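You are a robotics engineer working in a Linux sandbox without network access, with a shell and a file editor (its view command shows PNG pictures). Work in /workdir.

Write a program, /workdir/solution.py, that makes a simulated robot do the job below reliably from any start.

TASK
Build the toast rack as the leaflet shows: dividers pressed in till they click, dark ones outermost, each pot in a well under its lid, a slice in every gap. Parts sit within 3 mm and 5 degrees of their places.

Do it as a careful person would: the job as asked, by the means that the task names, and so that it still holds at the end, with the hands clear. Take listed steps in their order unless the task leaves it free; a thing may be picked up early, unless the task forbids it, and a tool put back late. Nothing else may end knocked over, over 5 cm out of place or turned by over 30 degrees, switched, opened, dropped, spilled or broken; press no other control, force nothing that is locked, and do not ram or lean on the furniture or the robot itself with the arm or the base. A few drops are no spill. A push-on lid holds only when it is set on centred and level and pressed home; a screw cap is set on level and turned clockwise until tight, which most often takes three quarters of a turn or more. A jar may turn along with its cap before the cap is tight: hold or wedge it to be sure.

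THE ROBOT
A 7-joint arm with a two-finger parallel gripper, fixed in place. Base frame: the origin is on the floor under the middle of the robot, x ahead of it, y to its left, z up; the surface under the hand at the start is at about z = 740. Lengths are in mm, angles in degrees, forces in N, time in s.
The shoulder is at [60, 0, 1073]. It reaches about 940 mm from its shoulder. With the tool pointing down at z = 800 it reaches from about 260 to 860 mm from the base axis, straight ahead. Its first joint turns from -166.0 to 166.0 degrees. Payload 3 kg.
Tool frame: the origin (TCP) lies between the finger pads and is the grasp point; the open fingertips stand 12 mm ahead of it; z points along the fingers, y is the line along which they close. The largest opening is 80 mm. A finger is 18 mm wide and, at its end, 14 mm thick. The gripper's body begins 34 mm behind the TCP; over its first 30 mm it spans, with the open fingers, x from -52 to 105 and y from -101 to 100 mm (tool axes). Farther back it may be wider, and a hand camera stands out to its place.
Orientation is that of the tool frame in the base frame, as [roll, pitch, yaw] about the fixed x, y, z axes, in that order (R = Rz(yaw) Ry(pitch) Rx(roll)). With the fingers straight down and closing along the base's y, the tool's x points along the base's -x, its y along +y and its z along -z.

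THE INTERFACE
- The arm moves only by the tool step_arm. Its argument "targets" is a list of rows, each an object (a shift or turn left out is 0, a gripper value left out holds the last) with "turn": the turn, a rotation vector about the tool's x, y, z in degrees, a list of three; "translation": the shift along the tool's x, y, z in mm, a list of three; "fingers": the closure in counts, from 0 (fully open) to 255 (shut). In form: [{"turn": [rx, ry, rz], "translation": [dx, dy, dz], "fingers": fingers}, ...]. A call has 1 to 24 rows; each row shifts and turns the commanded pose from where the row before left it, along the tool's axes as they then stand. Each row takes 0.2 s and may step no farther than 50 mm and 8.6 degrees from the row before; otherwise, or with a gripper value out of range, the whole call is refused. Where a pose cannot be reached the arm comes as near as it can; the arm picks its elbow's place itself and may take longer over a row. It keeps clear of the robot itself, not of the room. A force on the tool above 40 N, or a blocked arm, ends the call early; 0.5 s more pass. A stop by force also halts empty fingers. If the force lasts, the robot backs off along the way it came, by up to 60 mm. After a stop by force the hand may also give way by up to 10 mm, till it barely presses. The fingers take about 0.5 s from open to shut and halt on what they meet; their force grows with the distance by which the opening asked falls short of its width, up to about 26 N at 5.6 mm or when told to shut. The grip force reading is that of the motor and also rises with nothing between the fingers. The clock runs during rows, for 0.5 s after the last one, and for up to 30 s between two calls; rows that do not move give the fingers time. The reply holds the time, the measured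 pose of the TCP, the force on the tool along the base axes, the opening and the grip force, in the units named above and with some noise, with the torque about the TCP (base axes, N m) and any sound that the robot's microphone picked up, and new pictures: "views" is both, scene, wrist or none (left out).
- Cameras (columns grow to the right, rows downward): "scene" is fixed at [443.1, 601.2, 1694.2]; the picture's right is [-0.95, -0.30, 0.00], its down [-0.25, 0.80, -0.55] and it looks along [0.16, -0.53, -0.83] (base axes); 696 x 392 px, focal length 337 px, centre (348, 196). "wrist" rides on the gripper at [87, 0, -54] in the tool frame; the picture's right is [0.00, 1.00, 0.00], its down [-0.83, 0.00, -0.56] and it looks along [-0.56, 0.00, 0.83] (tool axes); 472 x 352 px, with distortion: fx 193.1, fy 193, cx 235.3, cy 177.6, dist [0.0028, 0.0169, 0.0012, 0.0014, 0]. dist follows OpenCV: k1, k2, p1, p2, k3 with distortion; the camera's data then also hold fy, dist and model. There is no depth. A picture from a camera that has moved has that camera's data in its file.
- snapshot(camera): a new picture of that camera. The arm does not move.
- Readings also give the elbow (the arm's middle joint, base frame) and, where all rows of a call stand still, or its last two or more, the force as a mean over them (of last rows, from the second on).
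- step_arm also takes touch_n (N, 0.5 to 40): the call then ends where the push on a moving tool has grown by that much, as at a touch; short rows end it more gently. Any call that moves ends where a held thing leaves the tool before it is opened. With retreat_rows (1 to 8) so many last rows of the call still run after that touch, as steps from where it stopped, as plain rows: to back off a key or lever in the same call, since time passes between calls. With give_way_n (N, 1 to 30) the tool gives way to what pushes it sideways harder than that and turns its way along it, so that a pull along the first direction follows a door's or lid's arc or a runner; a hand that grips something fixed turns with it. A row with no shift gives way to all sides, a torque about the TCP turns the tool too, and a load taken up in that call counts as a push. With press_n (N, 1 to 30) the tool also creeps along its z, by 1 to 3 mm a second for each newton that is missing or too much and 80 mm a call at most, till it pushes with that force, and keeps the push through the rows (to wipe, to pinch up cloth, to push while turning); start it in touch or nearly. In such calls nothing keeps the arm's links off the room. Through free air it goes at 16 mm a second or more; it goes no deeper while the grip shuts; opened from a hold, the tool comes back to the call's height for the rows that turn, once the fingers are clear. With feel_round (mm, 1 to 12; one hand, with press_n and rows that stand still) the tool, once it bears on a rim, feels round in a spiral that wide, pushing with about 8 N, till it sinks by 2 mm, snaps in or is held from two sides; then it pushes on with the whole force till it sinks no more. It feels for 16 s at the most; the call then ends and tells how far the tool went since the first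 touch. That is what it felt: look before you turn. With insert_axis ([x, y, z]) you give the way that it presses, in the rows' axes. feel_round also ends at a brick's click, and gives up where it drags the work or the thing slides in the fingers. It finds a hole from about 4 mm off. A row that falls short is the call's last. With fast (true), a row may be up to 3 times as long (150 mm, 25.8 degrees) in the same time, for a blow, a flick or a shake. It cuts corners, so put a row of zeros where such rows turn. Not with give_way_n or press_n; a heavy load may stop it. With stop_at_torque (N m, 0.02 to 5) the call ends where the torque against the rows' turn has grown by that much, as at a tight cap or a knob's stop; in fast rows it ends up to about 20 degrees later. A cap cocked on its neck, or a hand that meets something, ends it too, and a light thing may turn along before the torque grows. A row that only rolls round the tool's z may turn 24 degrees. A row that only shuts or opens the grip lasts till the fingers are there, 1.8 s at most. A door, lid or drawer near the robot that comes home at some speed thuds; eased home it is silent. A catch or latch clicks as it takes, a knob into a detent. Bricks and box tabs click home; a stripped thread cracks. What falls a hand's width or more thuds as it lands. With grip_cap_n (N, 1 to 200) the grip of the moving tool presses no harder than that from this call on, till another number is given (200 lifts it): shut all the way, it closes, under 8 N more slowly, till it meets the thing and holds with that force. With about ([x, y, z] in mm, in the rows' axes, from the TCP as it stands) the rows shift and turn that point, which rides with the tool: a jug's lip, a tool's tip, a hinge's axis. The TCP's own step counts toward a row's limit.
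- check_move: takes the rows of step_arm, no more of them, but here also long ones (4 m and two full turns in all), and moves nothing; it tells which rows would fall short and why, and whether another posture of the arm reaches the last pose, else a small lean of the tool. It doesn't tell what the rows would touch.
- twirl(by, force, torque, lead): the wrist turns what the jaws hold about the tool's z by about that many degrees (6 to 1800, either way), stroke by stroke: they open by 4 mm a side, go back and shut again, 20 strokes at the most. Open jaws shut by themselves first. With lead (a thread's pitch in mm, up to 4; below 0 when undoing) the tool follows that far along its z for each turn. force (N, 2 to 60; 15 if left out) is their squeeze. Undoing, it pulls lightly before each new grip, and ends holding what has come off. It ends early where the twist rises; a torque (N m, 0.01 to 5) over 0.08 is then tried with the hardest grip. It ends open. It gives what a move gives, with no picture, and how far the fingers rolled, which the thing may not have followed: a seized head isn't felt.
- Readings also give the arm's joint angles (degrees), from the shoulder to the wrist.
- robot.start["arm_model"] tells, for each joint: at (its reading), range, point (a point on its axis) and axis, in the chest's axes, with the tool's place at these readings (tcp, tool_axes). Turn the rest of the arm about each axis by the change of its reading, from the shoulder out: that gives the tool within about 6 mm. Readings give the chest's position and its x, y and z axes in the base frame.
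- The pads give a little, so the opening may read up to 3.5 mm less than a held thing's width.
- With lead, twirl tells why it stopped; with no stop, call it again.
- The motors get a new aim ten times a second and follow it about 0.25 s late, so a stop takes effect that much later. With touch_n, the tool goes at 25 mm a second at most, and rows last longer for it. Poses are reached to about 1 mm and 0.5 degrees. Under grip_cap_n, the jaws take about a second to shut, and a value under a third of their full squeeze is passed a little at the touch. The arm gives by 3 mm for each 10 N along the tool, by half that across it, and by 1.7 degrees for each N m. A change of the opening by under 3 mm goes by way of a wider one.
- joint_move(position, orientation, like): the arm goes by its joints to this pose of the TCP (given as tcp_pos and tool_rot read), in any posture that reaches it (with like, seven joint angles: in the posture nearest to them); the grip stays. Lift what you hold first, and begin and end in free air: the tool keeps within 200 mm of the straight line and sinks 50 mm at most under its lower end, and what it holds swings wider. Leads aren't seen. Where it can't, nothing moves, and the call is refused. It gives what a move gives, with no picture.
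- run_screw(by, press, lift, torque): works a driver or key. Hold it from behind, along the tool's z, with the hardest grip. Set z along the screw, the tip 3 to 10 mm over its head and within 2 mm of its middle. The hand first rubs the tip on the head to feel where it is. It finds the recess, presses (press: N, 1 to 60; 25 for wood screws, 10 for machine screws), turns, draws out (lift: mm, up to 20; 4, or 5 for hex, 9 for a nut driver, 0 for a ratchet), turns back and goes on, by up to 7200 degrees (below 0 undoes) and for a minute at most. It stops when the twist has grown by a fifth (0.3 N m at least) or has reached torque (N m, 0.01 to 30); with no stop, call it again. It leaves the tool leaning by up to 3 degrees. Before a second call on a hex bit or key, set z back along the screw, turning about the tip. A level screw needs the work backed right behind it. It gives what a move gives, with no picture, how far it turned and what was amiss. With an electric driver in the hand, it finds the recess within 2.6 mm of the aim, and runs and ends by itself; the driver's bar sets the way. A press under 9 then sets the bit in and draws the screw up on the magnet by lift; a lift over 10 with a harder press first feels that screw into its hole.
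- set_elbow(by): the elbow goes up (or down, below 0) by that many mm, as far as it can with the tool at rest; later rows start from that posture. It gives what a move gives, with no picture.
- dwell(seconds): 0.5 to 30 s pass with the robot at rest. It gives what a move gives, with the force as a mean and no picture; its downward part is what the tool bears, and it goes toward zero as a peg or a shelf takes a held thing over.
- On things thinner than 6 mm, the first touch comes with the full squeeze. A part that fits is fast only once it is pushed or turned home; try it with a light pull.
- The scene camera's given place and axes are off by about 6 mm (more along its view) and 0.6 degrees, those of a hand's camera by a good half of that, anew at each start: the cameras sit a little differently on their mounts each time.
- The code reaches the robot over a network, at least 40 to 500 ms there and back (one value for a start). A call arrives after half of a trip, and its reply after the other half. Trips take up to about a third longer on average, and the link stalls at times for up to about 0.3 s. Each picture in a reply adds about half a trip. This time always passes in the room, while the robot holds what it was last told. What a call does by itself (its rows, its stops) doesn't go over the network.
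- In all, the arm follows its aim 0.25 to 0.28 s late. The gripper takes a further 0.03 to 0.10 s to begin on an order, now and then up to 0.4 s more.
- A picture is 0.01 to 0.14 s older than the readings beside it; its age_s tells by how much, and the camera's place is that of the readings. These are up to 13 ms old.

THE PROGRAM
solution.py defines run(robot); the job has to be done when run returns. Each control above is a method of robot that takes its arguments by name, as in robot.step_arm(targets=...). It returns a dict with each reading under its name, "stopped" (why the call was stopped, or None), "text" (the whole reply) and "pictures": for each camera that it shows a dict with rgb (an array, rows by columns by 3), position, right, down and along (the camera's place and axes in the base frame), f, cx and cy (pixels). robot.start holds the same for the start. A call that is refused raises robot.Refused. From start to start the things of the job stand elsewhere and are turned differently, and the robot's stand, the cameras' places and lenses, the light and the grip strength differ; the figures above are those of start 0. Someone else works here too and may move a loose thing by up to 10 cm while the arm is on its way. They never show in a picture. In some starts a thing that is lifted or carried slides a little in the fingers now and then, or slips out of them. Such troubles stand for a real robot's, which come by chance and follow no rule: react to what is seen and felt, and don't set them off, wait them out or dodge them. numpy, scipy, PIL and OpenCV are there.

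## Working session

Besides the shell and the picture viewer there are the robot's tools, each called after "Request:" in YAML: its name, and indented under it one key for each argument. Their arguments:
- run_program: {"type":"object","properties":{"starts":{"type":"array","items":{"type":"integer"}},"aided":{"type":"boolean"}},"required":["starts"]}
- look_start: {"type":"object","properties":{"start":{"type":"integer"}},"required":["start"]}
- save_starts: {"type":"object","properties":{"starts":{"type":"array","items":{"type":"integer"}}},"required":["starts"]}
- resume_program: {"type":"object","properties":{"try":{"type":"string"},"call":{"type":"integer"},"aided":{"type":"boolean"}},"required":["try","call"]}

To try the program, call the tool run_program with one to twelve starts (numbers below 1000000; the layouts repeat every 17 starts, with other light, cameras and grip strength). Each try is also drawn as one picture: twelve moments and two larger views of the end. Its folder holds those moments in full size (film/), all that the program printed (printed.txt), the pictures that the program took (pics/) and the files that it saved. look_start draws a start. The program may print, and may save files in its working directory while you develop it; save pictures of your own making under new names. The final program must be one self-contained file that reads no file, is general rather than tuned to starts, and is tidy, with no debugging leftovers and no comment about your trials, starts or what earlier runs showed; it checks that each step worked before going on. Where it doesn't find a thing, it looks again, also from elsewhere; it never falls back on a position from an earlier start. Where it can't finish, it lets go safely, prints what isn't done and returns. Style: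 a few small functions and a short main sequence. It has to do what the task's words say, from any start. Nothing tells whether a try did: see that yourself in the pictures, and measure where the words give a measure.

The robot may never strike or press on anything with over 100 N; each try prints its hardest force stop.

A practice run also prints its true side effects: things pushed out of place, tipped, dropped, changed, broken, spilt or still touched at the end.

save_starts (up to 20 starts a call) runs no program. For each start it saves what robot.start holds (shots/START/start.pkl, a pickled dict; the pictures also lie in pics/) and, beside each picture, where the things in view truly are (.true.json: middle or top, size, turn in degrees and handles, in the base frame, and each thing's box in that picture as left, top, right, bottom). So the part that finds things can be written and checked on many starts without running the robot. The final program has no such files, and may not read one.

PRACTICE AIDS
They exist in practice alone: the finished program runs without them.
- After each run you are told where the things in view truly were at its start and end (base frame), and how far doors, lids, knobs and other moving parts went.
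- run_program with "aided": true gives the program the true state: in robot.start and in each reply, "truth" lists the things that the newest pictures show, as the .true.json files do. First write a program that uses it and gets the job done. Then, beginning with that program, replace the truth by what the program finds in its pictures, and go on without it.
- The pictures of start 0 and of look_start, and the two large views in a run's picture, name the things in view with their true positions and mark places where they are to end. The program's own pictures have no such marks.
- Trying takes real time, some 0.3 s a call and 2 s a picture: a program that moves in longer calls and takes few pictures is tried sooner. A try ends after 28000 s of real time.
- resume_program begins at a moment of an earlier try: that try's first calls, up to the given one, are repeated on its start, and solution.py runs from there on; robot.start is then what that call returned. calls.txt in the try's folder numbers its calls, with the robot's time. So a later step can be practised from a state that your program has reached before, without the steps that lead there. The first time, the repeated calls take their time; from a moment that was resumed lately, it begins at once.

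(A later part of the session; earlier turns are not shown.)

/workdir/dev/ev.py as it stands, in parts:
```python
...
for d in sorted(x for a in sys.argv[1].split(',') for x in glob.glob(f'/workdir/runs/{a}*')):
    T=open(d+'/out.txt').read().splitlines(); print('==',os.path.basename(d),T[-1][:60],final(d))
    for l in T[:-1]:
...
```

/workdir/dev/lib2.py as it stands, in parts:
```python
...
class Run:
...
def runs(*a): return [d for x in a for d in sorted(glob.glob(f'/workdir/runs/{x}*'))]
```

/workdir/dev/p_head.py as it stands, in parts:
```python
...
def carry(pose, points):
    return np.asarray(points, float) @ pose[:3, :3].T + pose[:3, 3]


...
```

Request:
run_program:
  starts: [18,23,24,25,26,27,28,29,30,31,32,33]
  aided: true

```text
start 18: the program ran to its end; ended at 1587 s after 736 calls; force stops 0; side effects: none; picture: runs/015_start18/film.png
truly, at the start (base frame, mm): marble base middle [504.0, -259.0, 753.0], turned 18.0 degrees; jam pot middle [785.0, 348.0, 764.0], turned 34.0 degrees; jam pot lid middle [666.0, 373.0, 754.0], turned -42.0 degrees; honey pot middle [506.0, 144.0, 764.0], turned -49.0 degrees; honey pot lid middle [800.0, -164.0, 754.0], turned -8.0 degrees; toast slice middle [571.0, -432.0, 804.0], turned -5.0 degrees; toast slice middle [568.0, -467.0, 804.0], turned -5.0 degrees; toast slice middle [565.0, -503.0, 804.0], turned -5.0 degrees; toast slice middle [562.0, -539.0, 804.0], turned -5.0 degrees; toast slice middle [559.0, -575.0, 804.0], turned -5.0 degrees; toast slice middle [556.0, -611.0, 804.0], turned -5.0 degrees; end divider middle [715.0, 206.0, 789.0], turned -90.0 degrees; rack divider middle [715.0, 278.0, 789.0], turned -90.0 degrees; rack divider middle [715.0, 242.0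, 789.0], turned -90.0 degrees; rack divider middle [715.0, 170.0, 789.0], turned -90.0 degrees; rack divider middle [715.0, 98.0, 789.0], turned -90.0 degrees
truly, at the end (base frame, mm): marble base middle [504.0, -259.0, 753.0], turned 18.0 degrees; jam pot middle [648.0, -212.0, 776.0], turned 32.0 degrees; jam pot lid middle [648.0, -213.0, 807.0], turned -92.0 degrees; honey pot middle [362.0, -305.0, 776.0], turned -68.0 degrees; honey pot lid middle [362.0, -305.0, 807.0], turned -1.0 degrees; toast slice middle [419.0, -286.0, 818.0], turned -72.0 degrees; toast slice middle [590.0, -230.0, 818.0], turned -72.0 degrees; toast slice middle [451.0, -277.0, 818.0], turned -73.0 degrees; toast slice middle [557.0, -240.0, 818.0], turned -72.0 degrees; toast slice middle [559.0, -575.0, 804.0], turned -5.0 degrees; toast slice middle [556.0, -611.0, 804.0], turned -5.0 degrees; rack divider middle [538.0, -248.0, 791.0], turned -162.0 degrees; rack divider middle [504.0, -259.0, 791.0], turned -162.0 degrees; rack divider middle [470.0, -270.0, 791.0], turned -162.0 degrees; rack divider middle [435.0, -281.0, 791.0], turned -162.0 degrees; end divider middle [401.0, -292.0, 791.0], turned -162.0 degrees

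start 23: the program ran to its end; ended at 816 s after 450 calls; force stops 0; side effects: none; picture: runs/015_start23/film.png
truly, at the start (base frame, mm): marble base middle [549.0, -16.0, 753.0], turned -165.0 degrees; jam pot middle [590.0, 290.0, 770.0], turned 78.0 degrees; jam pot lid middle [864.0, 160.0, 754.0], turned -74.0 degrees; honey pot middle [858.0, 294.0, 764.0], turned -78.0 degrees; honey pot lid middle [574.0, 154.0, 754.0], turned 16.0 degrees; toast slice middle [647.0, -334.0, 804.0], turned -7.0 degrees; toast slice middle [643.0, -369.0, 804.0], turned -7.0 degrees; toast slice middle [638.0, -405.0, 804.0], turned -7.0 degrees; toast slice middle [634.0, -441.0, 804.0], turned -7.0 degrees; toast slice middle [629.0, -477.0, 804.0], turned -7.0 degrees; toast slice middle [625.0, -512.0, 804.0], turned -7.0 degrees; end divider middle [765.0, 306.0, 789.0], turned -90.0 degrees; rack divider middle [765.0, 378.0, 789.0], turned -90.0 degrees; rack divider middle [765.0, 342.0, 789.0], turned -90.0 degrees; rack divider middle [765.0, 270.0, 789.0], turned -90.0 degrees; rack divider middle [765.0, 198.0, 789.0], turned -90.0 degrees
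truly, at the end (base frame, mm): marble base middle [547.0, -17.0, 753.0], turned -165.0 degrees; jam pot middle [694.0, 23.0, 776.0], turned -20.0 degrees; jam pot lid middle [694.0, 23.0, 807.0], turned -86.0 degrees; honey pot middle [402.0, -55.0, 776.0], turned -39.0 degrees; honey pot lid middle [403.0, -55.0, 807.0], turned -16.0 degrees; toast slice middle [461.0, -41.0, 818.0], turned -75.0 degrees; toast slice middle [634.0, 7.0, 818.0], turned -75.0 degrees; toast slice middle [496.0, -31.0, 818.0], turned -75.0 degrees; toast slice middle [599.0, -2.0, 818.0], turned -75.0 degrees; toast slice middle [531.0, -21.0, 818.0], turned -75.0 degrees; toast slice middle [565.0, -12.0, 818.0], turned -75.0 degrees; end divider middle [652.0, 12.0, 791.0], turned -165.0 degrees; rack divider middle [617.0, 2.0, 791.0], turned -165.0 degrees; rack divider middle [582.0, -7.0, 791.0], turned -165.0 degrees; rack divider middle [547.0, -17.0, 791.0], turned -165.0 degrees; rack divider middle [513.0, -26.0, 791.0], turned -165.0 degrees

start 24: the program ran to its end; ended at 785 s after 421 calls; force stops 0; side effects: none; picture: runs/015_start24/film.png
truly, at the start (base frame, mm): marble base middle [541.0, -225.0, 753.0], turned -100.0 degrees; jam pot middle [477.0, 245.0, 764.0], turned 130.0 degrees; jam pot lid middle [753.0, -51.0, 754.0], turned 4.0 degrees; honey pot middle [624.0, 319.0, 764.0], turned 120.0 degrees; honey pot lid middle [682.0, -149.0, 754.0], turned 61.0 degrees; toast slice middle [530.0, -480.0, 804.0], turned 3.0 degrees; toast slice middle [531.0, -516.0, 804.0], turned 3.0 degrees; toast slice middle [533.0, -551.0, 804.0], turned 3.0 degrees; toast slice middle [535.0, -587.0, 804.0], turned 3.0 degrees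; toast slice middle [537.0, -623.0, 804.0], turned 3.0 degrees; toast slice middle [538.0, -659.0, 804.0], turned 3.0 degrees; end divider middle [665.0, 156.0, 789.0], turned -90.0 degrees; rack divider middle [665.0, 228.0, 789.0], turned -90.0 degrees; rack divider middle [665.0, 192.0, 789.0], turned -90.0 degrees; rack divider middle [665.0, 120.0, 789.0], turned -90.0 degrees; rack divider middle [665.0, 48.0, 789.0], turned -90.0 degrees
truly, at the end (base frame, mm): marble base middle [540.0, -225.0, 753.0], turned -100.0 degrees; jam pot middle [567.0, -76.0, 776.0], turned 166.0 degrees; jam pot lid middle [566.0, -75.0, 807.0], turned 59.0 degrees; honey pot middle [512.0, -375.0, 776.0], turned 0.0 degrees; honey pot lid middle [512.0, -374.0, 807.0], turned -151.0 degrees; toast slice middle [556.0, -136.0, 818.0], turned -10.0 degrees; toast slice middle [550.0, -173.0, 818.0], turned -10.0 degrees; toast slice middle [544.0, -206.0, 818.0], turned -9.0 degrees; toast slice middle [538.0, -243.0, 818.0], turned -10.0 degrees; toast slice middle [532.0, -278.0, 818.0], turned -10.0 degrees; toast slice middle [525.0, -314.0, 818.0], turned -10.0 degrees; end divider middle [560.0, -119.0, 791.0], turned -100.0 degrees; rack divider middle [540.0, -225.0, 791.0], turned -100.0 degrees; rack divider middle [534.0, -261.0, 791.0], turned -100.0 degrees; rack divider middle [527.0, -296.0, 791.0], turned -100.0 degrees; end divider middle [521.0, -332.0, 791.0], turned -100.0 degrees

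start 25: the program ran to its end; ended at 730 s after 410 calls; force stops 0; side effects: none; picture: runs/015_start25/film.png
truly, at the start (base frame, mm): marble base middle [516.0, -217.0, 753.0], turned 9.0 degrees; jam pot middle [547.0, 271.0, 764.0], turned 68.0 degrees; jam pot lid middle [717.0, -75.0, 754.0], turned 81.0 degrees; honey pot middle [531.0, -66.0, 764.0], turned 53.0 degrees; honey pot lid middle [518.0, 49.0, 764.0], turned 144.0 degrees; toast slice middle [575.0, -476.0, 804.0], turned 5.0 degrees; toast slice middle [579.0, -512.0, 804.0], turned 5.0 degrees; toast slice middle [582.0, -548.0, 804.0], turned 5.0 degrees; toast slice middle [585.0, -584.0, 804.0], turned 5.0 degrees; toast slice middle [588.0, -620.0, 804.0], turned 5.0 degrees; toast slice middle [591.0, -655.0, 804.0], turned 5.0 degrees; end divider middle [656.0, 157.0, 789.0], turned -88.0 degrees; rack divider middle [654.0, 229.0, 789.0], turned -88.0 degrees; rack divider middle [655.0, 193.0, 789.0], turned -88.0 degrees; rack divider middle [657.0, 121.0, 789.0], turned -88.0 degrees; rack divider middle [660.0, 49.0, 789.0], turned -88.0 degrees
truly, at the end (base frame, mm): marble base middle [515.0, -216.0, 753.0], turned 9.0 degrees; jam pot middle [665.0, -191.0, 776.0], turned 33.0 degrees; jam pot lid middle [666.0, -192.0, 807.0], turned 72.0 degrees; honey pot middle [365.0, -238.0, 776.0], turned 74.0 degrees; honey pot lid middle [366.0, -239.0, 807.0], turned 114.0 degrees; toast slice middle [425.0, -229.0, 818.0], turned -81.0 degrees; toast slice middle [461.0, -223.0, 818.0], turned -82.0 degrees; toast slice middle [603.0, -202.0, 818.0], turned -81.0 degrees; toast slice middle [495.0, -218.0, 819.0], turned -81.0 degrees;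 toast slice middle [571.0, -206.0, 819.0], turned -81.0 degrees; toast slice middle [533.0, -209.0, 818.0], turned -81.0 degrees; end divider middle [622.0, -199.0, 791.0], turned -171.0 degrees; rack divider middle [586.0, -205.0, 791.0], turned -171.0 degrees; rack divider middle [551.0, -210.0, 791.0], turned -171.0 degrees; rack divider middle [515.0, -216.0, 791.0], turned -171.0 degrees; rack divider middle [480.0, -222.0, 791.0], turned -171.0 degrees

start 26: the program ran to its end; ended at 704 s after 398 calls; force stops 0; side effects: none; picture: runs/015_start26/film.png
truly, at the start (base frame, mm): marble base middle [503.0, -78.0, 753.0], turned -140.0 degrees; jam pot middle [609.0, 336.0, 774.0], turned 55.0 degrees; jam pot lid middle [529.0, 363.0, 754.0], turned 3.0 degrees; honey pot middle [789.0, 75.0, 764.0], turned -115.0 degrees; honey pot lid middle [549.0, 219.0, 764.0], turned 33.0 degrees; toast slice middle [632.0, -336.0, 804.0], turned -13.0 degrees; toast slice middle [624.0, -371.0, 804.0], turned -13.0 degrees; toast slice middle [615.0, -406.0, 804.0], turned -13.0 degrees; toast slice middle [607.0, -441.0, 804.0], turned -13.0 degrees; toast slice middle [599.0, -476.0, 804.0], turned -13.0 degrees; toast slice middle [590.0, -511.0, 804.0], turned -13.0 degrees; end divider middle [713.0, 306.0, 789.0], turned -95.0 degrees; rack divider middle [719.0, 378.0, 789.0], turned -95.0 degrees; rack divider middle [716.0, 342.0, 789.0], turned -95.0 degrees; rack divider middle [710.0, 270.0, 789.0], turned -95.0 degrees; rack divider middle [704.0, 198.0, 789.0], turned -95.0 degrees
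truly, at the end (base frame, mm): marble base middle [502.0, -78.0, 753.0], turned -140.0 degrees; jam pot middle [620.0, 18.0, 776.0], turned 41.0 degrees; jam pot lid middle [621.0, 18.0, 807.0], turned -29.0 degrees; honey pot middle [387.0, -176.0, 776.0], turned -91.0 degrees; honey pot lid middle [388.0, -176.0, 807.0], turned 27.0 degrees; toast slice middle [573.0, -22.0, 818.0], turned -50.0 degrees; toast slice middle [544.0, -44.0, 818.0], turned -50.0 degrees; toast slice middle [517.0, -66.0, 818.0], turned -50.0 degrees; toast slice middle [488.0, -89.0, 818.0], turned -50.0 degrees; toast slice middle [433.0, -136.0, 818.0], turned -50.0 degrees; toast slice middle [462.0, -113.0, 818.0], turned -50.0 degrees; end divider middle [585.0, -9.0, 791.0], turned -140.0 degrees; rack divider middle [557.0, -32.0, 791.0], turned -140.0 degrees; rack divider middle [530.0, -55.0, 791.0], turned -140.0 degrees; rack divider middle [502.0, -78.0, 791.0], turned -140.0 degrees; rack divider middle [475.0, -101.0, 791.0], turned -140.0 degrees

start 27: the program ran to its end; ended at 701 s after 241 calls; force stops 0; side effects: none; picture: runs/015_start27/film.png
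truly, at the start (base frame, mm): marble base middle [598.0, -233.0, 753.0], turned 178.0 degrees; jam pot middle [482.0, 163.0, 769.0], turned -147.0 degrees; jam pot lid middle [551.0, 296.0, 754.0], turned 154.0 degrees; honey pot middle [493.0, 76.0, 771.0], turned -171.0 degrees; honey pot lid middle [730.0, -50.0, 754.0], turned -99.0 degrees; toast slice middle [604.0, -480.0, 804.0], turned -13.0 degrees; toast slice middle [596.0, -515.0, 804.0], turned -13.0 degrees; toast slice middle [587.0, -550.0, 804.0], turned -13.0 degrees; toast slice middle [579.0, -585.0, 804.0], turned -13.0 degrees; toast slice middle [571.0, -620.0, 804.0], turned -13.0 degrees; toast slice middle [563.0, -655.0, 804.0], turned -13.0 degrees; end divider middle [665.0, 156.0, 789.0], turned -90.0 degrees; rack divider middle [665.0, 228.0, 789.0], turned -90.0 degrees; rack divider middle [665.0, 192.0, 789.0], turned -90.0 degrees; rack divider middle [665.0, 120.0, 789.0], turned -90.0 degrees; rack divider middle [665.0, 48.0, 789.0], turned -90.0 degrees
truly, at the end (base frame, mm): marble base middle [598.0, -233.0, 753.0], turned 179.0 degrees; jam pot middle [482.0, 163.0, 769.0], turned -147.0 degrees; jam pot lid middle [551.0, 296.0, 754.0], turned 154.0 degrees; honey pot middle [494.0, 76.0, 771.0], turned -171.0 degrees; honey pot lid middle [729.0, -57.0, 754.0], turned -94.0 degrees; end divider middle [666.0, 156.0, 789.0], turned -90.0 degrees; rack divider middle [665.0, 228.0, 789.0], turned -90.0 degrees; end divider middle [667.0, 72.0, 790.0], turned -90.0 degrees; divider board middle [611.0, 120.0, 752.0], turned -90.0 degrees

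start 28: the program ran to its end; ended at 786 s after 403 calls; force stops 0; side effects: none; picture: runs/015_start28/film.png
truly, at the start (base frame, mm): marble base middle [681.0, -44.0, 753.0], turned -1.0 degrees; jam pot middle [567.0, 402.0, 764.0], turned 101.0 degrees; jam pot lid middle [628.0, 264.0, 764.0], turned -4.0 degrees; honey pot middle [852.0, 191.0, 764.0], turned 160.0 degrees; honey pot lid middle [671.0, 426.0, 754.0], turned -83.0 degrees; toast slice middle [699.0, -329.0, 804.0], turned 2.0 degrees; toast slice middle [701.0, -365.0, 804.0], turned 2.0 degrees; toast slice middle [702.0, -401.0, 804.0], turned 2.0 degrees; toast slice middle [704.0, -437.0, 804.0], turned 2.0 degrees; toast slice middle [705.0, -473.0, 804.0], turned 2.0 degrees; toast slice middle [707.0, -509.0, 804.0], turned 2.0 degrees; end divider middle [765.0, 306.0, 789.0], turned -90.0 degrees; rack divider middle [765.0, 378.0, 789.0], turned -90.0 degrees; rack divider middle [765.0, 342.0, 789.0], turned -90.0 degrees; rack divider middle [765.0, 270.0, 789.0], turned -90.0 degrees; rack divider middle [765.0, 198.0, 789.0], turned -90.0 degrees
truly, at the end (base frame, mm): marble base middle [681.0, -43.0, 753.0], turned -1.0 degrees; jam pot middle [530.0, -40.0, 776.0], turned 67.0 degrees; jam pot lid middle [530.0, -41.0, 807.0], turned -27.0 degrees; honey pot middle [832.0, -45.0, 776.0], turned 139.0 degrees; honey pot lid middle [831.0, -44.0, 807.0], turned -119.0 degrees; toast slice middle [591.0, -40.0, 818.0], turned -91.0 degrees; toast slice middle [628.0, -42.0, 818.0], turned -91.0 degrees; toast slice middle [771.0, -44.0, 818.0], turned -91.0 degrees; toast slice middle [663.0, -42.0, 818.0], turned -91.0 degrees; toast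 slice middle [735.0, -43.0, 818.0], turned -91.0 degrees; toast slice middle [699.0, -45.0, 818.0], turned 89.0 degrees; end divider middle [789.0, -45.0, 791.0], turned -1.0 degrees; rack divider middle [753.0, -44.0, 791.0], turned -1.0 degrees; rack divider middle [717.0, -44.0, 791.0], turned -1.0 degrees; rack divider middle [681.0, -43.0, 791.0], turned -1.0 degrees; rack divider middle [645.0, -43.0, 791.0], turned -1.0 degrees

start 29: the program ran to its end; ended at 877 s after 423 calls; force stops 0; side effects: none; picture: runs/015_start29/film.png
truly, at the start (base frame, mm): marble base middle [543.0, -27.0, 753.0], turned 99.0 degrees; jam pot middle [512.0, 301.0, 764.0], turned -113.0 degrees; jam pot lid middle [806.0, 267.0, 754.0], turned -150.0 degrees; honey pot middle [592.0, 473.0, 769.0], turned -11.0 degrees; honey pot lid middle [752.0, 82.0, 754.0], turned 170.0 degrees; toast slice middle [604.0, -284.0, 804.0], turned -5.0 degrees; toast slice middle [601.0, -319.0, 804.0], turned -5.0 degrees; toast slice middle [597.0, -355.0, 804.0], turned -5.0 degrees; toast slice middle [594.0, -391.0, 804.0], turned -5.0 degrees; toast slice middle [591.0, -427.0, 804.0], turned -5.0 degrees; toast slice middle [587.0, -463.0, 804.0], turned -5.0 degrees; end divider middle [715.0, 356.0, 789.0], turned -90.0 degrees; rack divider middle [715.0, 428.0, 789.0], turned -90.0 degrees; rack divider middle [715.0, 392.0, 789.0], turned -90.0 degrees; rack divider middle [715.0, 320.0, 789.0], turned -90.0 degrees; rack divider middle [715.0, 248.0, 789.0], turned -90.0 degrees
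truly, at the end (base frame, mm): marble base middle [542.0, -28.0, 753.0], turned 99.0 degrees; jam pot lid middle [519.0, 120.0, 807.0], turned -94.0 degrees; honey pot middle [567.0, -176.0, 776.0], turned -121.0 degrees; honey pot lid middle [567.0, -177.0, 807.0], turned 112.0 degrees; toast slice middle [529.0, 62.0, 818.0], turned 10.0 degrees; toast slice middle [534.0, 25.0, 818.0], turned 9.0 degrees; toast slice middle [538.0, -9.0, 818.0], turned 10.0 degrees; toast slice middle [544.0, -46.0, 818.0], turned 9.0 degrees; toast slice middle [551.0, -82.0, 818.0], turned 10.0 degrees; toast slice middle [557.0, -116.0, 818.0], turned 9.0 degrees; rack divider middle [548.0, -63.0, 791.0], turned -80.0 degrees; rack divider middle [554.0, -99.0, 791.0], turned -81.0 degrees; end divider middle [560.0, -134.0, 791.0], turned -81.0 degrees; ribbed bread board middle [596.0, -373.0, 758.0], turned -95.0 degrees; orange napkin middle [870.0, -236.0, 747.0], its own corners [[738.0, -276.0, 741.0], [995.0, -285.0, 741.0], [1001.0, -152.0, 741.0], [739.0, -178.0, 741.0]], 46% lying open

start 30: the program ran to its end; ended at 938 s after 453 calls; force stops 0; side effects: none; picture: runs/015_start30/film.png
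truly, at the start (base frame, mm): marble base middle [484.0, -175.0, 753.0], turned -54.0 degrees; jam pot middle [508.0, 248.0, 774.0], turned -43.0 degrees; jam pot lid middle [474.0, 133.0, 754.0], turned -32.0 degrees; honey pot middle [506.0, 346.0, 764.0], turned 162.0 degrees; honey pot lid middle [645.0, 375.0, 754.0], turned 157.0 degrees; toast slice middle [534.0, -429.0, 804.0], turned 5.0 degrees; toast slice middle [538.0, -465.0, 804.0], turned 5.0 degrees; toast slice middle [541.0, -501.0, 804.0], turned 5.0 degrees; toast slice middle [545.0, -536.0, 804.0], turned 5.0 degrees; toast slice middle [548.0, -572.0, 804.0], turned 5.0 degrees; toast slice middle [551.0, -608.0, 804.0], turned 5.0 degrees; end divider middle [665.0, 206.0, 789.0], turned -90.0 degrees; rack divider middle [665.0, 278.0, 789.0], turned -90.0 degrees; rack divider middle [665.0, 242.0, 789.0], turned -90.0 degrees; rack divider middle [665.0, 170.0, 789.0], turned -90.0 degrees; rack divider middle [665.0, 98.0, 789.0], turned -90.0 degrees
truly, at the end (base frame, mm): marble base middle [483.0, -175.0, 753.0], turned -54.0 degrees; jam pot middle [394.0, -52.0, 776.0], turned -110.0 degrees; jam pot lid middle [396.0, -52.0, 807.0], turned -78.0 degrees; honey pot middle [573.0, -296.0, 776.0], turned 87.0 degrees; honey pot lid middle [574.0, -297.0, 807.0], turned 97.0 degrees; toast slice middle [429.0, -102.0, 818.0], turned 36.0 degrees; toast slice middle [452.0, -130.0, 818.0], turned 36.0 degrees; toast slice middle [472.0, -159.0, 818.0], turned 37.0 degrees; toast slice middle [493.0, -187.0, 818.0], turned 36.0 degrees; toast slice middle [515.0, -218.0, 818.0], turned 36.0 degrees; toast slice middle [536.0, -245.0, 818.0], turned 36.0 degrees; end divider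 middle [419.0, -87.0, 791.0], turned -54.0 degrees; rack divider middle [440.0, -117.0, 791.0], turned -54.0 degrees; rack divider middle [462.0, -146.0, 791.0], turned -53.0 degrees; rack divider middle [483.0, -175.0, 791.0], turned -54.0 degrees; rack divider middle [504.0, -204.0, 791.0], turned -54.0 degrees

start 31: the program ran to its end; ended at 1560 s after 635 calls; force stops 1, the hardest at 40 N; side effects: none; picture: runs/015_start31/film.png
truly, at the start (base frame, mm): marble base middle [517.0, -171.0, 753.0], turned 118.0 degrees; jam pot middle [514.0, 229.0, 764.0], turned -102.0 degrees; jam pot lid middle [690.0, 333.0, 754.0], turned 162.0 degrees; honey pot middle [724.0, -131.0, 764.0], turned -67.0 degrees; honey pot lid middle [595.0, 236.0, 764.0], turned -4.0 degrees; toast slice middle [577.0, -430.0, 804.0], turned -2.0 degrees; toast slice middle [575.0, -466.0, 804.0], turned -2.0 degrees; toast slice middle [574.0, -502.0, 804.0], turned -2.0 degrees; toast slice middle [573.0, -538.0, 804.0], turned -2.0 degrees; toast slice middle [571.0, -574.0, 804.0], turned -2.0 degrees; toast slice middle [570.0, -610.0, 804.0], turned -2.0 degrees; end divider middle [715.0, 206.0, 789.0], turned -90.0 degrees; rack divider middle [715.0, 278.0, 789.0], turned -90.0 degrees; rack divider middle [715.0, 242.0, 789.0], turned -90.0 degrees; rack divider middle [715.0, 170.0, 789.0], turned -90.0 degrees; rack divider middle [715.0, 98.0, 789.0], turned -90.0 degrees
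truly, at the end (base frame, mm): marble base middle [516.0, -171.0, 753.0], turned 118.0 degrees; jam pot middle [444.0, -38.0, 776.0], turned -178.0 degrees; jam pot lid middle [443.0, -38.0, 807.0], turned 67.0 degrees; honey pot middle [588.0, -304.0, 776.0], turned -110.0 degrees; honey pot lid middle [587.0, -305.0, 807.0], turned -84.0 degrees; toast slice middle [474.0, -91.0, 818.0], turned 28.0 degrees; toast slice middle [490.0, -122.0, 818.0], turned 29.0 degrees; toast slice middle [507.0, -153.0, 818.0], turned 28.0 degrees; toast slice middle [526.0, -186.0, 818.0], turned 28.0 degrees; toast slice middle [542.0, -218.0, 818.0], turned 28.0 degrees; toast slice middle [559.0, -250.0, 818.0], turned 28.0 degrees; end divider middle [465.0, -76.0, 791.0], turned -62.0 degrees; rack divider middle [516.0, -171.0, 791.0], turned -61.0 degrees; rack divider middle [533.0, -203.0, 791.0], turned -62.0 degrees; rack divider middle [551.0, -234.0, 791.0], turned -61.0 degrees; end divider middle [568.0, -266.0, 791.0], turned -62.0 degrees

start 32: the program ran to its end; ended at 745 s after 408 calls; force stops 0; side effects: none; picture: runs/015_start32/film.png
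truly, at the start (base frame, mm): marble base middle [503.0, -245.0, 753.0], turned 87.0 degrees; jam pot middle [471.0, 156.0, 764.0], turned 102.0 degrees; jam pot lid middle [572.0, 317.0, 754.0], turned -176.0 degrees; honey pot middle [665.0, 283.0, 764.0], turned 63.0 degrees; honey pot lid middle [455.0, -10.0, 754.0], turned -73.0 degrees; toast slice middle [565.0, -485.0, 804.0], turned 0.0 degrees; toast slice middle [565.0, -521.0, 804.0], turned 0.0 degrees; toast slice middle [565.0, -557.0, 804.0], turned 0.0 degrees; toast slice middle [565.0, -593.0, 804.0], turned 0.0 degrees; toast slice middle [565.0, -629.0, 804.0], turned 0.0 degrees; toast slice middle [565.0, -665.0, 804.0], turned 0.0 degrees; end divider middle [665.0, 156.0, 789.0], turned -90.0 degrees; rack divider middle [665.0, 228.0, 789.0], turned -90.0 degrees; rack divider middle [665.0, 192.0, 789.0], turned -90.0 degrees; rack divider middle [665.0, 120.0, 789.0], turned -90.0 degrees; rack divider middle [665.0, 48.0, 789.0], turned -90.0 degrees
truly, at the end (base frame, mm): marble base middle [503.0, -245.0, 753.0], turned 87.0 degrees; jam pot middle [511.0, -96.0, 776.0], turned -9.0 degrees; jam pot lid middle [511.0, -97.0, 807.0], turned 96.0 degrees; honey pot middle [495.0, -398.0, 776.0], turned -46.0 degrees; honey pot lid middle [495.0, -397.0, 807.0], turned -102.0 degrees; toast slice middle [507.0, -156.0, 818.0], turned -3.0 degrees; toast slice middle [505.0, -193.0, 818.0], turned -3.0 degrees; toast slice middle [503.0, -228.0, 818.0], turned -3.0 degrees; toast slice middle [502.0, -264.0, 818.0], turned -3.0 degrees; toast slice middle [500.0, -300.0, 818.0], turned -3.0 degrees; toast slice middle [498.0, -336.0, 818.0], turned -3.0 degrees; end divider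 middle [508.0, -137.0, 791.0], turned -93.0 degrees; rack divider middle [506.0, -173.0, 791.0], turned -93.0 degrees; rack divider middle [504.0, -209.0, 791.0], turned -93.0 degrees; rack divider middle [503.0, -245.0, 791.0], turned -93.0 degrees; rack divider middle [501.0, -281.0, 791.0], turned -93.0 degrees

start 33: the program ran to its end; ended at 733 s after 407 calls; force stops 0; side effects: none; picture: runs/015_start33/film.png
truly, at the start (base frame, mm): marble base middle [327.0, -439.0, 753.0], turned 64.0 degrees; jam pot middle [739.0, -333.0, 764.0], turned 37.0 degrees; jam pot lid middle [766.0, -150.0, 754.0], turned -146.0 degrees; honey pot middle [588.0, -209.0, 774.0], turned -154.0 degrees; honey pot lid middle [529.0, -158.0, 755.0], turned -128.0 degrees; toast slice middle [108.0, -583.0, 804.0], turned -46.0 degrees; toast slice middle [83.0, -608.0, 804.0], turned -46.0 degrees; toast slice middle [57.0, -633.0, 804.0], turned -46.0 degrees; toast slice middle [31.0, -658.0, 804.0], turned -46.0 degrees; toast slice middle [5.0, -683.0, 804.0], turned -46.0 degrees; toast slice middle [-20.0, -709.0, 804.0], turned -46.0 degrees; end divider middle [687.0, -254.0, 789.0], turned -135.0 degrees; rack divider middle [737.0, -203.0, 789.0], turned -135.0 degrees; rack divider middle [712.0, -229.0, 789.0], turned -135.0 degrees; rack divider middle [661.0, -279.0, 789.0], turned -135.0 degrees; rack divider middle [610.0, -330.0, 789.0], turned -135.0 degrees
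truly, at the end (base frame, mm): marble base middle [326.0, -438.0, 753.0], turned 64.0 degrees; jam pot middle [394.0, -302.0, 776.0], turned -50.0 degrees; jam pot lid middle [394.0, -303.0, 807.0], turned 146.0 degrees; honey pot middle [260.0, -573.0, 776.0], turned 109.0 degrees; honey pot lid middle [260.0, -572.0, 807.0], turned 172.0 degrees; toast slice middle [368.0, -358.0, 818.0], turned -26.0 degrees; toast slice middle [352.0, -390.0, 818.0], turned -26.0 degrees; toast slice middle [335.0, -422.0, 818.0], turned -26.0 degrees; toast slice middle [319.0, -454.0, 818.0], turned -26.0 degrees; toast slice middle [303.0, -487.0, 818.0], turned -26.0 degrees; toast slice middle [287.0, -518.0, 818.0], turned -26.0 degrees; end divider middle [374.0, -342.0, 791.0], turned -116.0 degrees; rack divider middle [358.0, -374.0, 791.0], turned -116.0 degrees; rack divider middle [342.0, -406.0, 791.0], turned -116.0 degrees; rack divider middle [326.0, -438.0, 791.0], turned -116.0 degrees; rack divider middle [310.0, -471.0, 791.0], turned -116.0 degrees
```

```bash
cd /workdir/dev; python3 ev.py 015 q | cut -c1-220 | uniq -c | sed 's/^ *1 //'; python3 ev.py 015_start18,015_start27 | sed 's/ post \[[^]]*\]//g; s/ views.*//' | cut -c1-140 | head -70
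```

```text
== 015_start18 Not in place: toast slice, toast slice, toast slice  div 5 0.9mm 0d pot 2 1.7mm 0d lid 2 1.7mm 0d toa 4 2.8mm 1d x[0.6 1 -0.7 1.7] y[0.8 0.8 -2 2.3]
      2    toast slice: the fingers did not close on it
   toast slice: it is not where it was
     12    toast slice: the fingers did not close on it
   the toast slice cannot be brought to its place
== 015_start23 The toast rack is built.  div 6 1.2mm 0d pot 2 1.5mm 0d lid 2 2.1mm 0d toa 6 1.5mm 0d x[0.9 -0.7 0.3 -1 -0.3 -0.2] y[-0.7 -0.2 -1.1 -0.1 -1.5 -0.7]
   jam pot: it is not where it was
== 015_start24 The toast rack is built.  div 5 1.3mm 0d pot 2 2.2mm 0d lid 2 1.8mm 0d toa 6 1.5mm 1d x[0.3 0.8 0.6 1.2 1.3 0.7] y[-0.4 1.1 -1.4 0.1 -0.4 0.3]
    288 press [542.9 -187.9 840.3] 1.3 4
== 015_start25 The toast rack is built.  div 5 0.7mm 0d pot 2 1.8mm 0d lid 2 1.9mm 0d toa 6 4.2mm 8d x[1.2 1.5 0.1 1.2 1.1 4.1] y[-0.9 -0.4 -0.9 -2.1 2.9 0.9]
== 015_start26 The toast rack is built.  div 5 0.6mm 0d pot 2 2.6mm 0d lid 2 3.5mm 0d toa 6 2.8mm 0d x[2.7 1 0.4 -0.6 0.1 1.1] y[-0.4 -0 -1.2 -0.2 0.1 -0.9]
    148 press [445.6 -121 840.5] -0.4 1
== 015_start27 Not in place: light divider, light divider, dark divider, da  div 3 15.3mm 15d pot 0 lid 0 toa 0
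    399 press [663.3 41 791.9] 0.4 3
   the light divider is not to be seen
== 015_start28 The toast rack is built.  div 6 0.6mm 0d pot 2 0.6mm 0d lid 2 1.9mm 0d toa 6 1.7mm 0d x[1.4 0.1 0.6 0.7 0.9 -1.7] y[-0 1 0 -0 -0 0]
== 015_start29 The toast rack is built.  div 5 0.7mm 1d pot 2 1.8mm 0d lid 2 1.4mm 0d toa 6 1.7mm 1d x[-1.2 -0.4 1 0.8 -0.4 -1] y[0.9 -0.4 1.4 -0.1 -0.7 0.7]
== 015_start30 The toast rack is built.  div 5 0.8mm 1d pot 2 1.7mm 0d lid 2 2.3mm 0d toa 6 2.8mm 1d x[-0.8 1.4 0.5 1 0.6 1.7] y[-0.8 -0.6 -1.4 -2.4 -0.4 -2.2]
== 015_start31 The toast rack is built.  div 5 0.6mm 1d pot 2 1.2mm 0d lid 2 2.1mm 0d toa 6 2.2mm 1d x[-0.5 -0 -0.5 -1.8 -0.9 -0.9] y[0.4 1.5 2.1 0.1 0.3 0.1]
   light divider: it slipped out of the fingers
   light divider: the fingers did not close on it
   light divider: it slipped out of the fingers
   light divider: the fingers did not close on it
   dark divider: it is not where it was
   dark divider: the fingers met something on the way down
   dark divider: it is not where it was
   honey pot: it is not where it was
== 015_start32 The toast rack is built.  div 5 0.9mm 0d pot 2 2.2mm 0d lid 2 2.8mm 0d toa 6 2.1mm 0d x[0.7 0.7 0.9 0 0.1 0.2] y[-0.9 -2 -1 -1 -1.1 -1.1]
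   jam pot: it is not where it was
== 015_start33 The toast rack is built.  div 5 1.3mm 0d pot 2 1.8mm 0d lid 2 1.9mm 0d toa 6 2.7mm 0d x[-2.7 -2.3 -1.1 -0.7 -0.8 -0] y[0.3 0.5 0.3 0.6 -0.1 1]
   jam lid: it is not where it was
== 015_start18 Not in place: toast slice, toast slice, toast slice  div 5 0.9mm 0d pot 2 1.7mm 0d lid 2 1.7mm 0d toa 4 2.8mm 1d x[0.6 1 -0.7
    126 #7 examine honey lid 1.00 err [-0.6 -0.9 -0.2] tilt 0/0 [801 -164 754]
    243 #37 check_hold light divider err [-0.6 0.2 -0.9] tilt 0/1 slid [2.1 0 0] w 11.8
    384 #69 plan jam pot w 48 at [0 0 45] pick [785 348 785] lean 10 place [648 -212 797] lean 10 up [0 0 1]
    418 #74 find_holder white base 0.83 [505 -258 766] -72.0 3s
    704 #136 examine toast slice 0.55 err [1.6 2.2 0.5] tilt 0/90 [457 -274 819]
    726 #142 check_hold toast slice err [-0.4 -0.2 0.1] tilt 0/90 slid [2.1 0 0] w 15.7
    780 #155 examine toast slice 0.40 err [1 5.6 -1.8] tilt 6/90 [563 -239 817]
    802 #159 examine toast slice 0.43 err [216.7 10 -148.3] tilt 98/90 [784 -400 767]
    853 #163 examine toast slice 0.47 err [-186.8 -104.5 -153.9] tilt 100/90 [783 -407 786]
    853 #166 plan toast slice w 15.5 at [-38 0 88] pick [739 -387 806] lean 55 place [544 -205 854] lean 40 up [0 0 1]
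   toast slice: the fingers did not close on it
    900 #168 examine toast slice 0.53 err [-184.3 -124.1 -145.1] tilt 99/90 [782 -411 788]
    900 #171 plan toast slice w 15.5 at [-38 0 88] pick [738 -394 811] lean 54 place [544 -205 854] lean 40 up [0 0 1]
   toast slice: the fingers did not close on it
    942 #172 examine toast slice 0.52 err [-180.2 -128.5 -143.4] tilt 98/90 [778 -412 787]
    942 #175 plan toast slice w 15.5 at [-38 0 88] pick [735 -395 810] lean 60 place [544 -205 854] lean 30 up [0 0 1]
   toast slice: it is not where it was
    980 #177 examine toast slice 0.51 err [-188.9 -121.3 -139.9] tilt 101/90 [780 -411 786]
    980 #180 plan toast slice w 15.5 at [-38 0 88] pick [735 -395 807] lean 56 place [544 -205 854] lean 40 up [0 0 1]
   toast slice: the fingers did not close on it
   1025 #181 examine toast slice 0.55 err [-189.9 -117.5 -143.4] tilt 99/90 [782 -410 785]
   1025 #184 plan toast slice w 15.5 at [-38 0 88] pick [738 -393 807] lean 54 place [544 -205 854] lean 40 up [0 0 1]
   toast slice: the fingers did not close on it
   1070 #186 examine toast slice 0.49 err [-190 -122.4 -139.3] tilt 102/90 [781 -411 787]
   1094 #190 examine toast slice 0.48 err [-170.5 -126.9 -151.7] tilt 95/90 [776 -411 789]
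   1094 #193 plan toast slice w 15.5 at [-38 0 88] pick [736 -395 808] lean 57 place [544 -205 854] lean 40 up [0 0 1]
   toast slice: the fingers did not close on it
   1138 #194 examine toast slice 0.53 err [-187.9 -129.8 -130.3] tilt 101/90 [778 -411 789]
   1138 #197 plan toast slice w 15.5 at [-38 0 88] pick [733 -397 810] lean 56 place [544 -205 854] lean 40 up [0 0 1]
   toast slice: the fingers did not close on it
   1185 #199 examine toast slice 0.44 err [-188 -122.1 -139.9] tilt 101/90 [780 -411 786]
   1211 #203 examine toast slice 0.53 err [-189.7 -118.2 -142.3] tilt 101/90 [782 -410 787]
   1211 #206 plan toast slice w 15.5 at [-38 0 88] pick [737 -393 808] lean 56 place [544 -205 854] lean 40 up [0 0 1]
   toast slice: the fingers did not close on it
   1258 #207 examine toast slice 0.51 err [-188.2 -119 -143.3] tilt 101/90 [782 -410 788]
   1258 #210 plan toast slice w 15.5 at [-38 0 88] pick [737 -393 809] lean 55 place [544 -205 854] lean 40 up [0 0 1]
   toast slice: the fingers did not close on it
   1304 #212 examine toast slice 0.59 err [-186.1 -123.4 -141.9] tilt 99/90 [782 -410 788]
   1304 #215 plan toast slice w 15.5 at [-38 0 88] pick [737 -393 810] lean 54 place [544 -205 854] lean 40 up [0 0 1]
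   toast slice: the fingers did not close on it
   1348 #216 examine toast slice 0.56 err [-191.6 -129.1 -126.2] tilt 102/90 [779 -411 789]
   1348 #219 plan toast slice w 15.5 at [-38 0 88] pick [733 -397 809] lean 57 place [544 -205 854] lean 40 up [0 0 1]
   toast slice: the fingers did not close on it
   1394 #221 examine toast slice 0.53 err [-186.7 -127.7 -137.5] tilt 100/90 [781 -411 789]
   1394 #224 plan toast slice w 15.5 at [-38 0 88] pick [736 -395 811] lean 54 place [544 -205 854] lean 40 up [0 0 1]
   toast slice: the fingers did not close on it
   1440 #225 examine toast slice 0.53 err [-180.6 -129.6 -146.4] tilt 99/90 [783 -411 788]
   1440 #228 plan toast slice w 15.5 at [-38 0 88] pick [739 -395 811] lean 61 place [544 -205 854] lean 30 up [0 0 1]
   toast slice: the fingers did not close on it
   1484 #230 examine toast slice 0.45 err [-194 -126.9 -124.6] tilt 104/90 [778 -411 789]
   1509 #234 examine toast slice 0.55 err [-193 -119.7 -136.3] tilt 102/90 [781 -411 786]
   1509 #237 plan toast slice w 15.5 at [-38 0 88] pick [735 -395 806] lean 57 place [544 -205 854] lean 40 up [0 0 1]
   toast slice: the fingers did not close on it
   1556 #238 examine toast slice 0.56 err [-191.5 -126.6 -128.7] tilt 102/90 [779 -411 789]
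   1556 #241 plan toast slice w 15.5 at [-38 0 88] pick [733 -396 809] lean 57 place [544 -205 854] lean 40 up [0 0 1]
   toast slice: the fingers did not close on it
   the toast slice cannot be brought to its place
== 015_start27 Not in place: light divider, light divider, dark divider, da  div 3 15.3mm 15d pot 0 lid 0 toa 0
    106 #4 examine jam pot 1.08 err [-0.1 -1 0.4] tilt 13/15 [482 162 769]
    260 #36 insert light divider False [3 4.9 8.9] clicks 3
    275 #41 examine light divider 0.42 err [0.8 0.8 -1.2] tilt 10/15 [635 -223 800]
    296 #45 examine light divider 0.43 err [-2.6 -5.7 -188.8] tilt 84/0 [663 40 776]
    346 #49 examine light divider 0.27 err [-181 48.7 -46.6] tilt 14/0 [616 41 788]
    379 #53 examine light divider 0.22 err [-130.7 62.7 28.6] tilt 13/0 [605 93 786]
    379 #56 plan light divider None
    399 press [663.3 41 791.9] 0.4 3
    401 #57 drag light divider [683 5 776] 4s
    417 #58 examine light divider 0.23 err [-191.7 48.6 -6.2] tilt 6/0 [620 36 803]
    440 #64 judge light divider 0.17 moved [-0.2 1.6 -4.1] err [14.8 2.4 -11.3] tilt 13/15
```

```bash
cd /workdir/dev; cat > u8.py <<'E'
from lib2 import *
import re
for d in runs(*sys.argv[1:]):
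    r=Run(d); O={int(m[1]):m[2] for m in re.finditer(r'#(\d+) (.*)',open(d+'/out.txt').read())}; print(r.name)
    for n,e in enumerate(r.E):
        if isinstance(e['part'],str) or e['part']<11 or e['tag'] not in('check_hold','judge') or len(e['views'])!=1: continue
        th=e['things'][4+e['part']]
        if th['holder'] not in('arm','base'): continue
        B=e['things'][0]['place']; l=r.L[e['views'][0]]
        D=[carry(np.linalg.inv(B),t['centre']) for t in l['truth'] if t['name'].endswith(' divider')]
        off=np.mean([[c[0],c[1]-round(c[1]/36)*36] for c in D],0) if D else np.zeros(2)
        S={}
        for t in l['truth']:
            if t['name']=='toast slice':
                c=carry(np.linalg.inv(B),t['centre'])
                if abs(c[0])<15 and abs(c[1])<110: k=int(np.floor(c[1]/36)); S[k]=f"{c[0]-off[0]:4.1f},{c[1]-36*k-18-off[1]:4.1f},{abs(t['tilt']-90)}"
        k0=int(np.floor(th['seat'][1,3]/36))
        if th['holder']=='arm': held=S.get(k0)
        else: print(f"  {n:3} held {held} base{(-off).round(1)} |",' '.join((S.get(k,' '*11))+('*' if k==k0 else ' ') for k in range(-3,3)),re.sub(' +',' ',O[n][18:].split(' err')[0]))
E
python3 u8.py 015_start25 015_start18 015_start30 015_start33 015_start26
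```

```text
015_start25
  113 held -0.7,-0.2,0 base[-0.2  0.1] | -0.4,-1.2,0*                                                                  0.60 moved [-1.1 -0.7 0. ]
  121 held -0.9, 0.3,0 base[-0.8  0.1] | -0.7,-1.2,0  -1.2,-0.7,0*                                                     0.55 moved [-1.3 -0.9 0. ]
  129 held -1.2, 0.0,1 base[-1.  0.] | -0.9,-1.2,0  -1.3,-0.7,0                                         -0.3,-1.1,0* 0.53 moved [-0.9 -0.8 0. ]
  137 held -1.7,-0.2,0 base[-1.1 -0. ] | -0.9,-1.2,0  -1.3,-0.7,0  -0.7,-0.3,0*                           -0.3,-1.1,0  0.64 moved [-0.9 -0.4 0. ]
  145 held -0.7,-0.5,0 base[-1.2 -0. ] | -1.0,-1.2,0  -1.4,-0.7,0  -0.8,-0.3,0               -1.7,-0.3,0* -0.3,-1.1,0  0.76 moved [-1.3 -0.4 0. ]
  155 held -4.1, 0.6,0 base[-1.2 -0.1] | -0.9,-1.2,0  -1.3,-0.7,0  -1.0,-2.3,7  -4.1, 0.6,0* -1.3, 2.6,8  -0.3,-1.1,0  0.59 moved [-1.7 0.5 0. ]
015_start18
  118 held -0.1,-1.4,0 base[0.1 0.7] |  0.0, 0.8,0*                                                                  0.51 moved [-0.4 0.8 0. ]
  126 held -2.4,-0.9,0 base[-0.3  0.7] | -0.3, 0.8,0                                                      -0.7, 0.7,0* 0.68 moved [-0.6 0.3 0. ]
  134 held -1.6,-0.1,1 base[-0.3  0.8] | -0.4, 0.8,0  -1.9, 2.1,0*                                        -0.7, 0.7,0  0.55 moved [-2.1 1.3 0. ]
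  145 held -1.0, 1.8,0 base[-0.4  0.7] | -0.4, 0.8,0   0.9,-2.0,0*                                        -0.7, 0.7,0  0.44 moved [ 0.8 -1.6 0. ]
  153 held  0.2, 0.7,0 base[-0.3  0.8] | -0.5, 0.8,0   0.9,-2.0,0                            -1.4, 2.2,0* -0.6, 0.7,0  0.34 moved [-1.2 1.9 0. ]
015_start30
  113 held  0.7, 2.2,0 base[ 1.1 -0. ] |                                                                  -0.4, 0.6,0* 0.60 moved [-1.2 0.8 0. ]
  121 held  2.6,-1.6,0 base[1.1 0.1] |                                                      1.6, 0.4,0* -0.4, 0.6,0  0.62 moved [1.3 0.1 0. ]
  129 held  1.8,-2.2,0 base[1.  0.3] |                                         0.6, 1.2,0*  1.6, 0.4,0  -0.4, 0.6,0  0.61 moved [0.1 1.5 0. ]
  137 held  0.4, 1.4,0 base[1.  0.4] |                            1.0, 2.2,0*  0.6, 1.2,0   1.6, 0.4,0  -0.4, 0.6,0  0.73 moved [0.4 1.1 0. ]
  145 held -1.2, 1.4,0 base[1.  0.3] |               0.4, 0.2,0*  1.0, 2.2,0   0.6, 1.2,0   1.6, 0.4,0  -0.4, 0.6,0  0.77 moved [-0.1 -0. 0. ]
  153 held -0.2,-1.8,0 base[1.  0.3] |  1.4, 2.0,0*  0.4, 0.2,0   1.0, 2.2,0   0.6, 1.2,0   1.6, 0.4,0  -0.4, 0.6,0  0.79 moved [1.1 1.1 0. ]
015_start33
  120 held  0.9, 0.3,0 base[0.9 0.5] |                                                                   1.8, 0.7,0* 0.52 moved [1. 0.7 0. ]
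  128 held -0.0, 0.1,0 base[0.9 0.6] |                                                      1.8, 1.0,0*  1.9, 0.7,0  0.40 moved [0.9 0.6 0. ]
  136 held -0.6, 1.2,0 base[0.9 0.7] |                                         0.7, 0.7,0*  1.8, 1.0,0   1.9, 0.7,0  0.38 moved [ 0.1 -0.3 0. ]
  144 held  0.6, 1.0,0 base[0.9 0.7] |                            0.6, 1.0,0*  0.7, 0.7,0   1.8, 1.0,0   1.9, 0.7,0  0.48 moved [0.6 0.8 0. ]
  152 held  0.5, 1.2,0 base[1.  0.7] |               0.9, 0.3,0*  0.6, 1.0,0   0.7, 0.7,0   1.8, 1.0,0   1.9, 0.7,0  0.48 moved [0.6 0.9 0. ]
  160 held  1.3, 1.8,0 base[1.  0.7] |  0.4, 1.4,0*  0.9, 0.3,0   0.6, 1.0,0   0.7, 0.7,0   1.8, 1.0,0   1.9, 0.7,0  0.51 moved [0.4 1.6 0. ]
015_start26
  115 held  1.6,-0.5,0 base[ 1.7 -0.4] |                                                                   2.3, 0.3,0* 0.71 moved [1.7 0.2 0. ]
  123 held  0.0,-0.8,0 base[ 1.8 -0.5] |                                                      0.6,-0.0,0*  2.3, 0.3,0  0.72 moved [0.6 0.3 0. ]
  131 held  1.1,-0.9,0 base[ 1.7 -0.5] |                                         0.3, 1.1,0*  0.6,-0.0,0   2.3, 0.3,0  0.63 moved [-0.2 0.9 0. ]
  139 held  0.8, 0.3,0 base[ 1.9 -0.6] |                           -0.6, 0.1,0*  0.3, 1.1,0   0.6,-0.0,0   2.3, 0.3,0  0.72 moved [-1.3 0.2 0. ]
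  147 held  1.2,-2.3,0 base[ 1.7 -0.5] |  0.3,-0.2,0*              -0.6, 0.1,0   0.3, 1.1,0   0.6,-0.0,0   2.3, 0.3,0  0.44 moved [0.5 0.1 0. ]
  155 held  1.4,-0.6,1 base[ 1.8 -0.5] |  0.4,-0.2,0   1.3, 0.8,0* -0.6, 0.1,0   0.3, 1.1,0   0.6,-0.0,0   2.2, 0.3,0  0.48 moved [0.4 1. 0. ]
```

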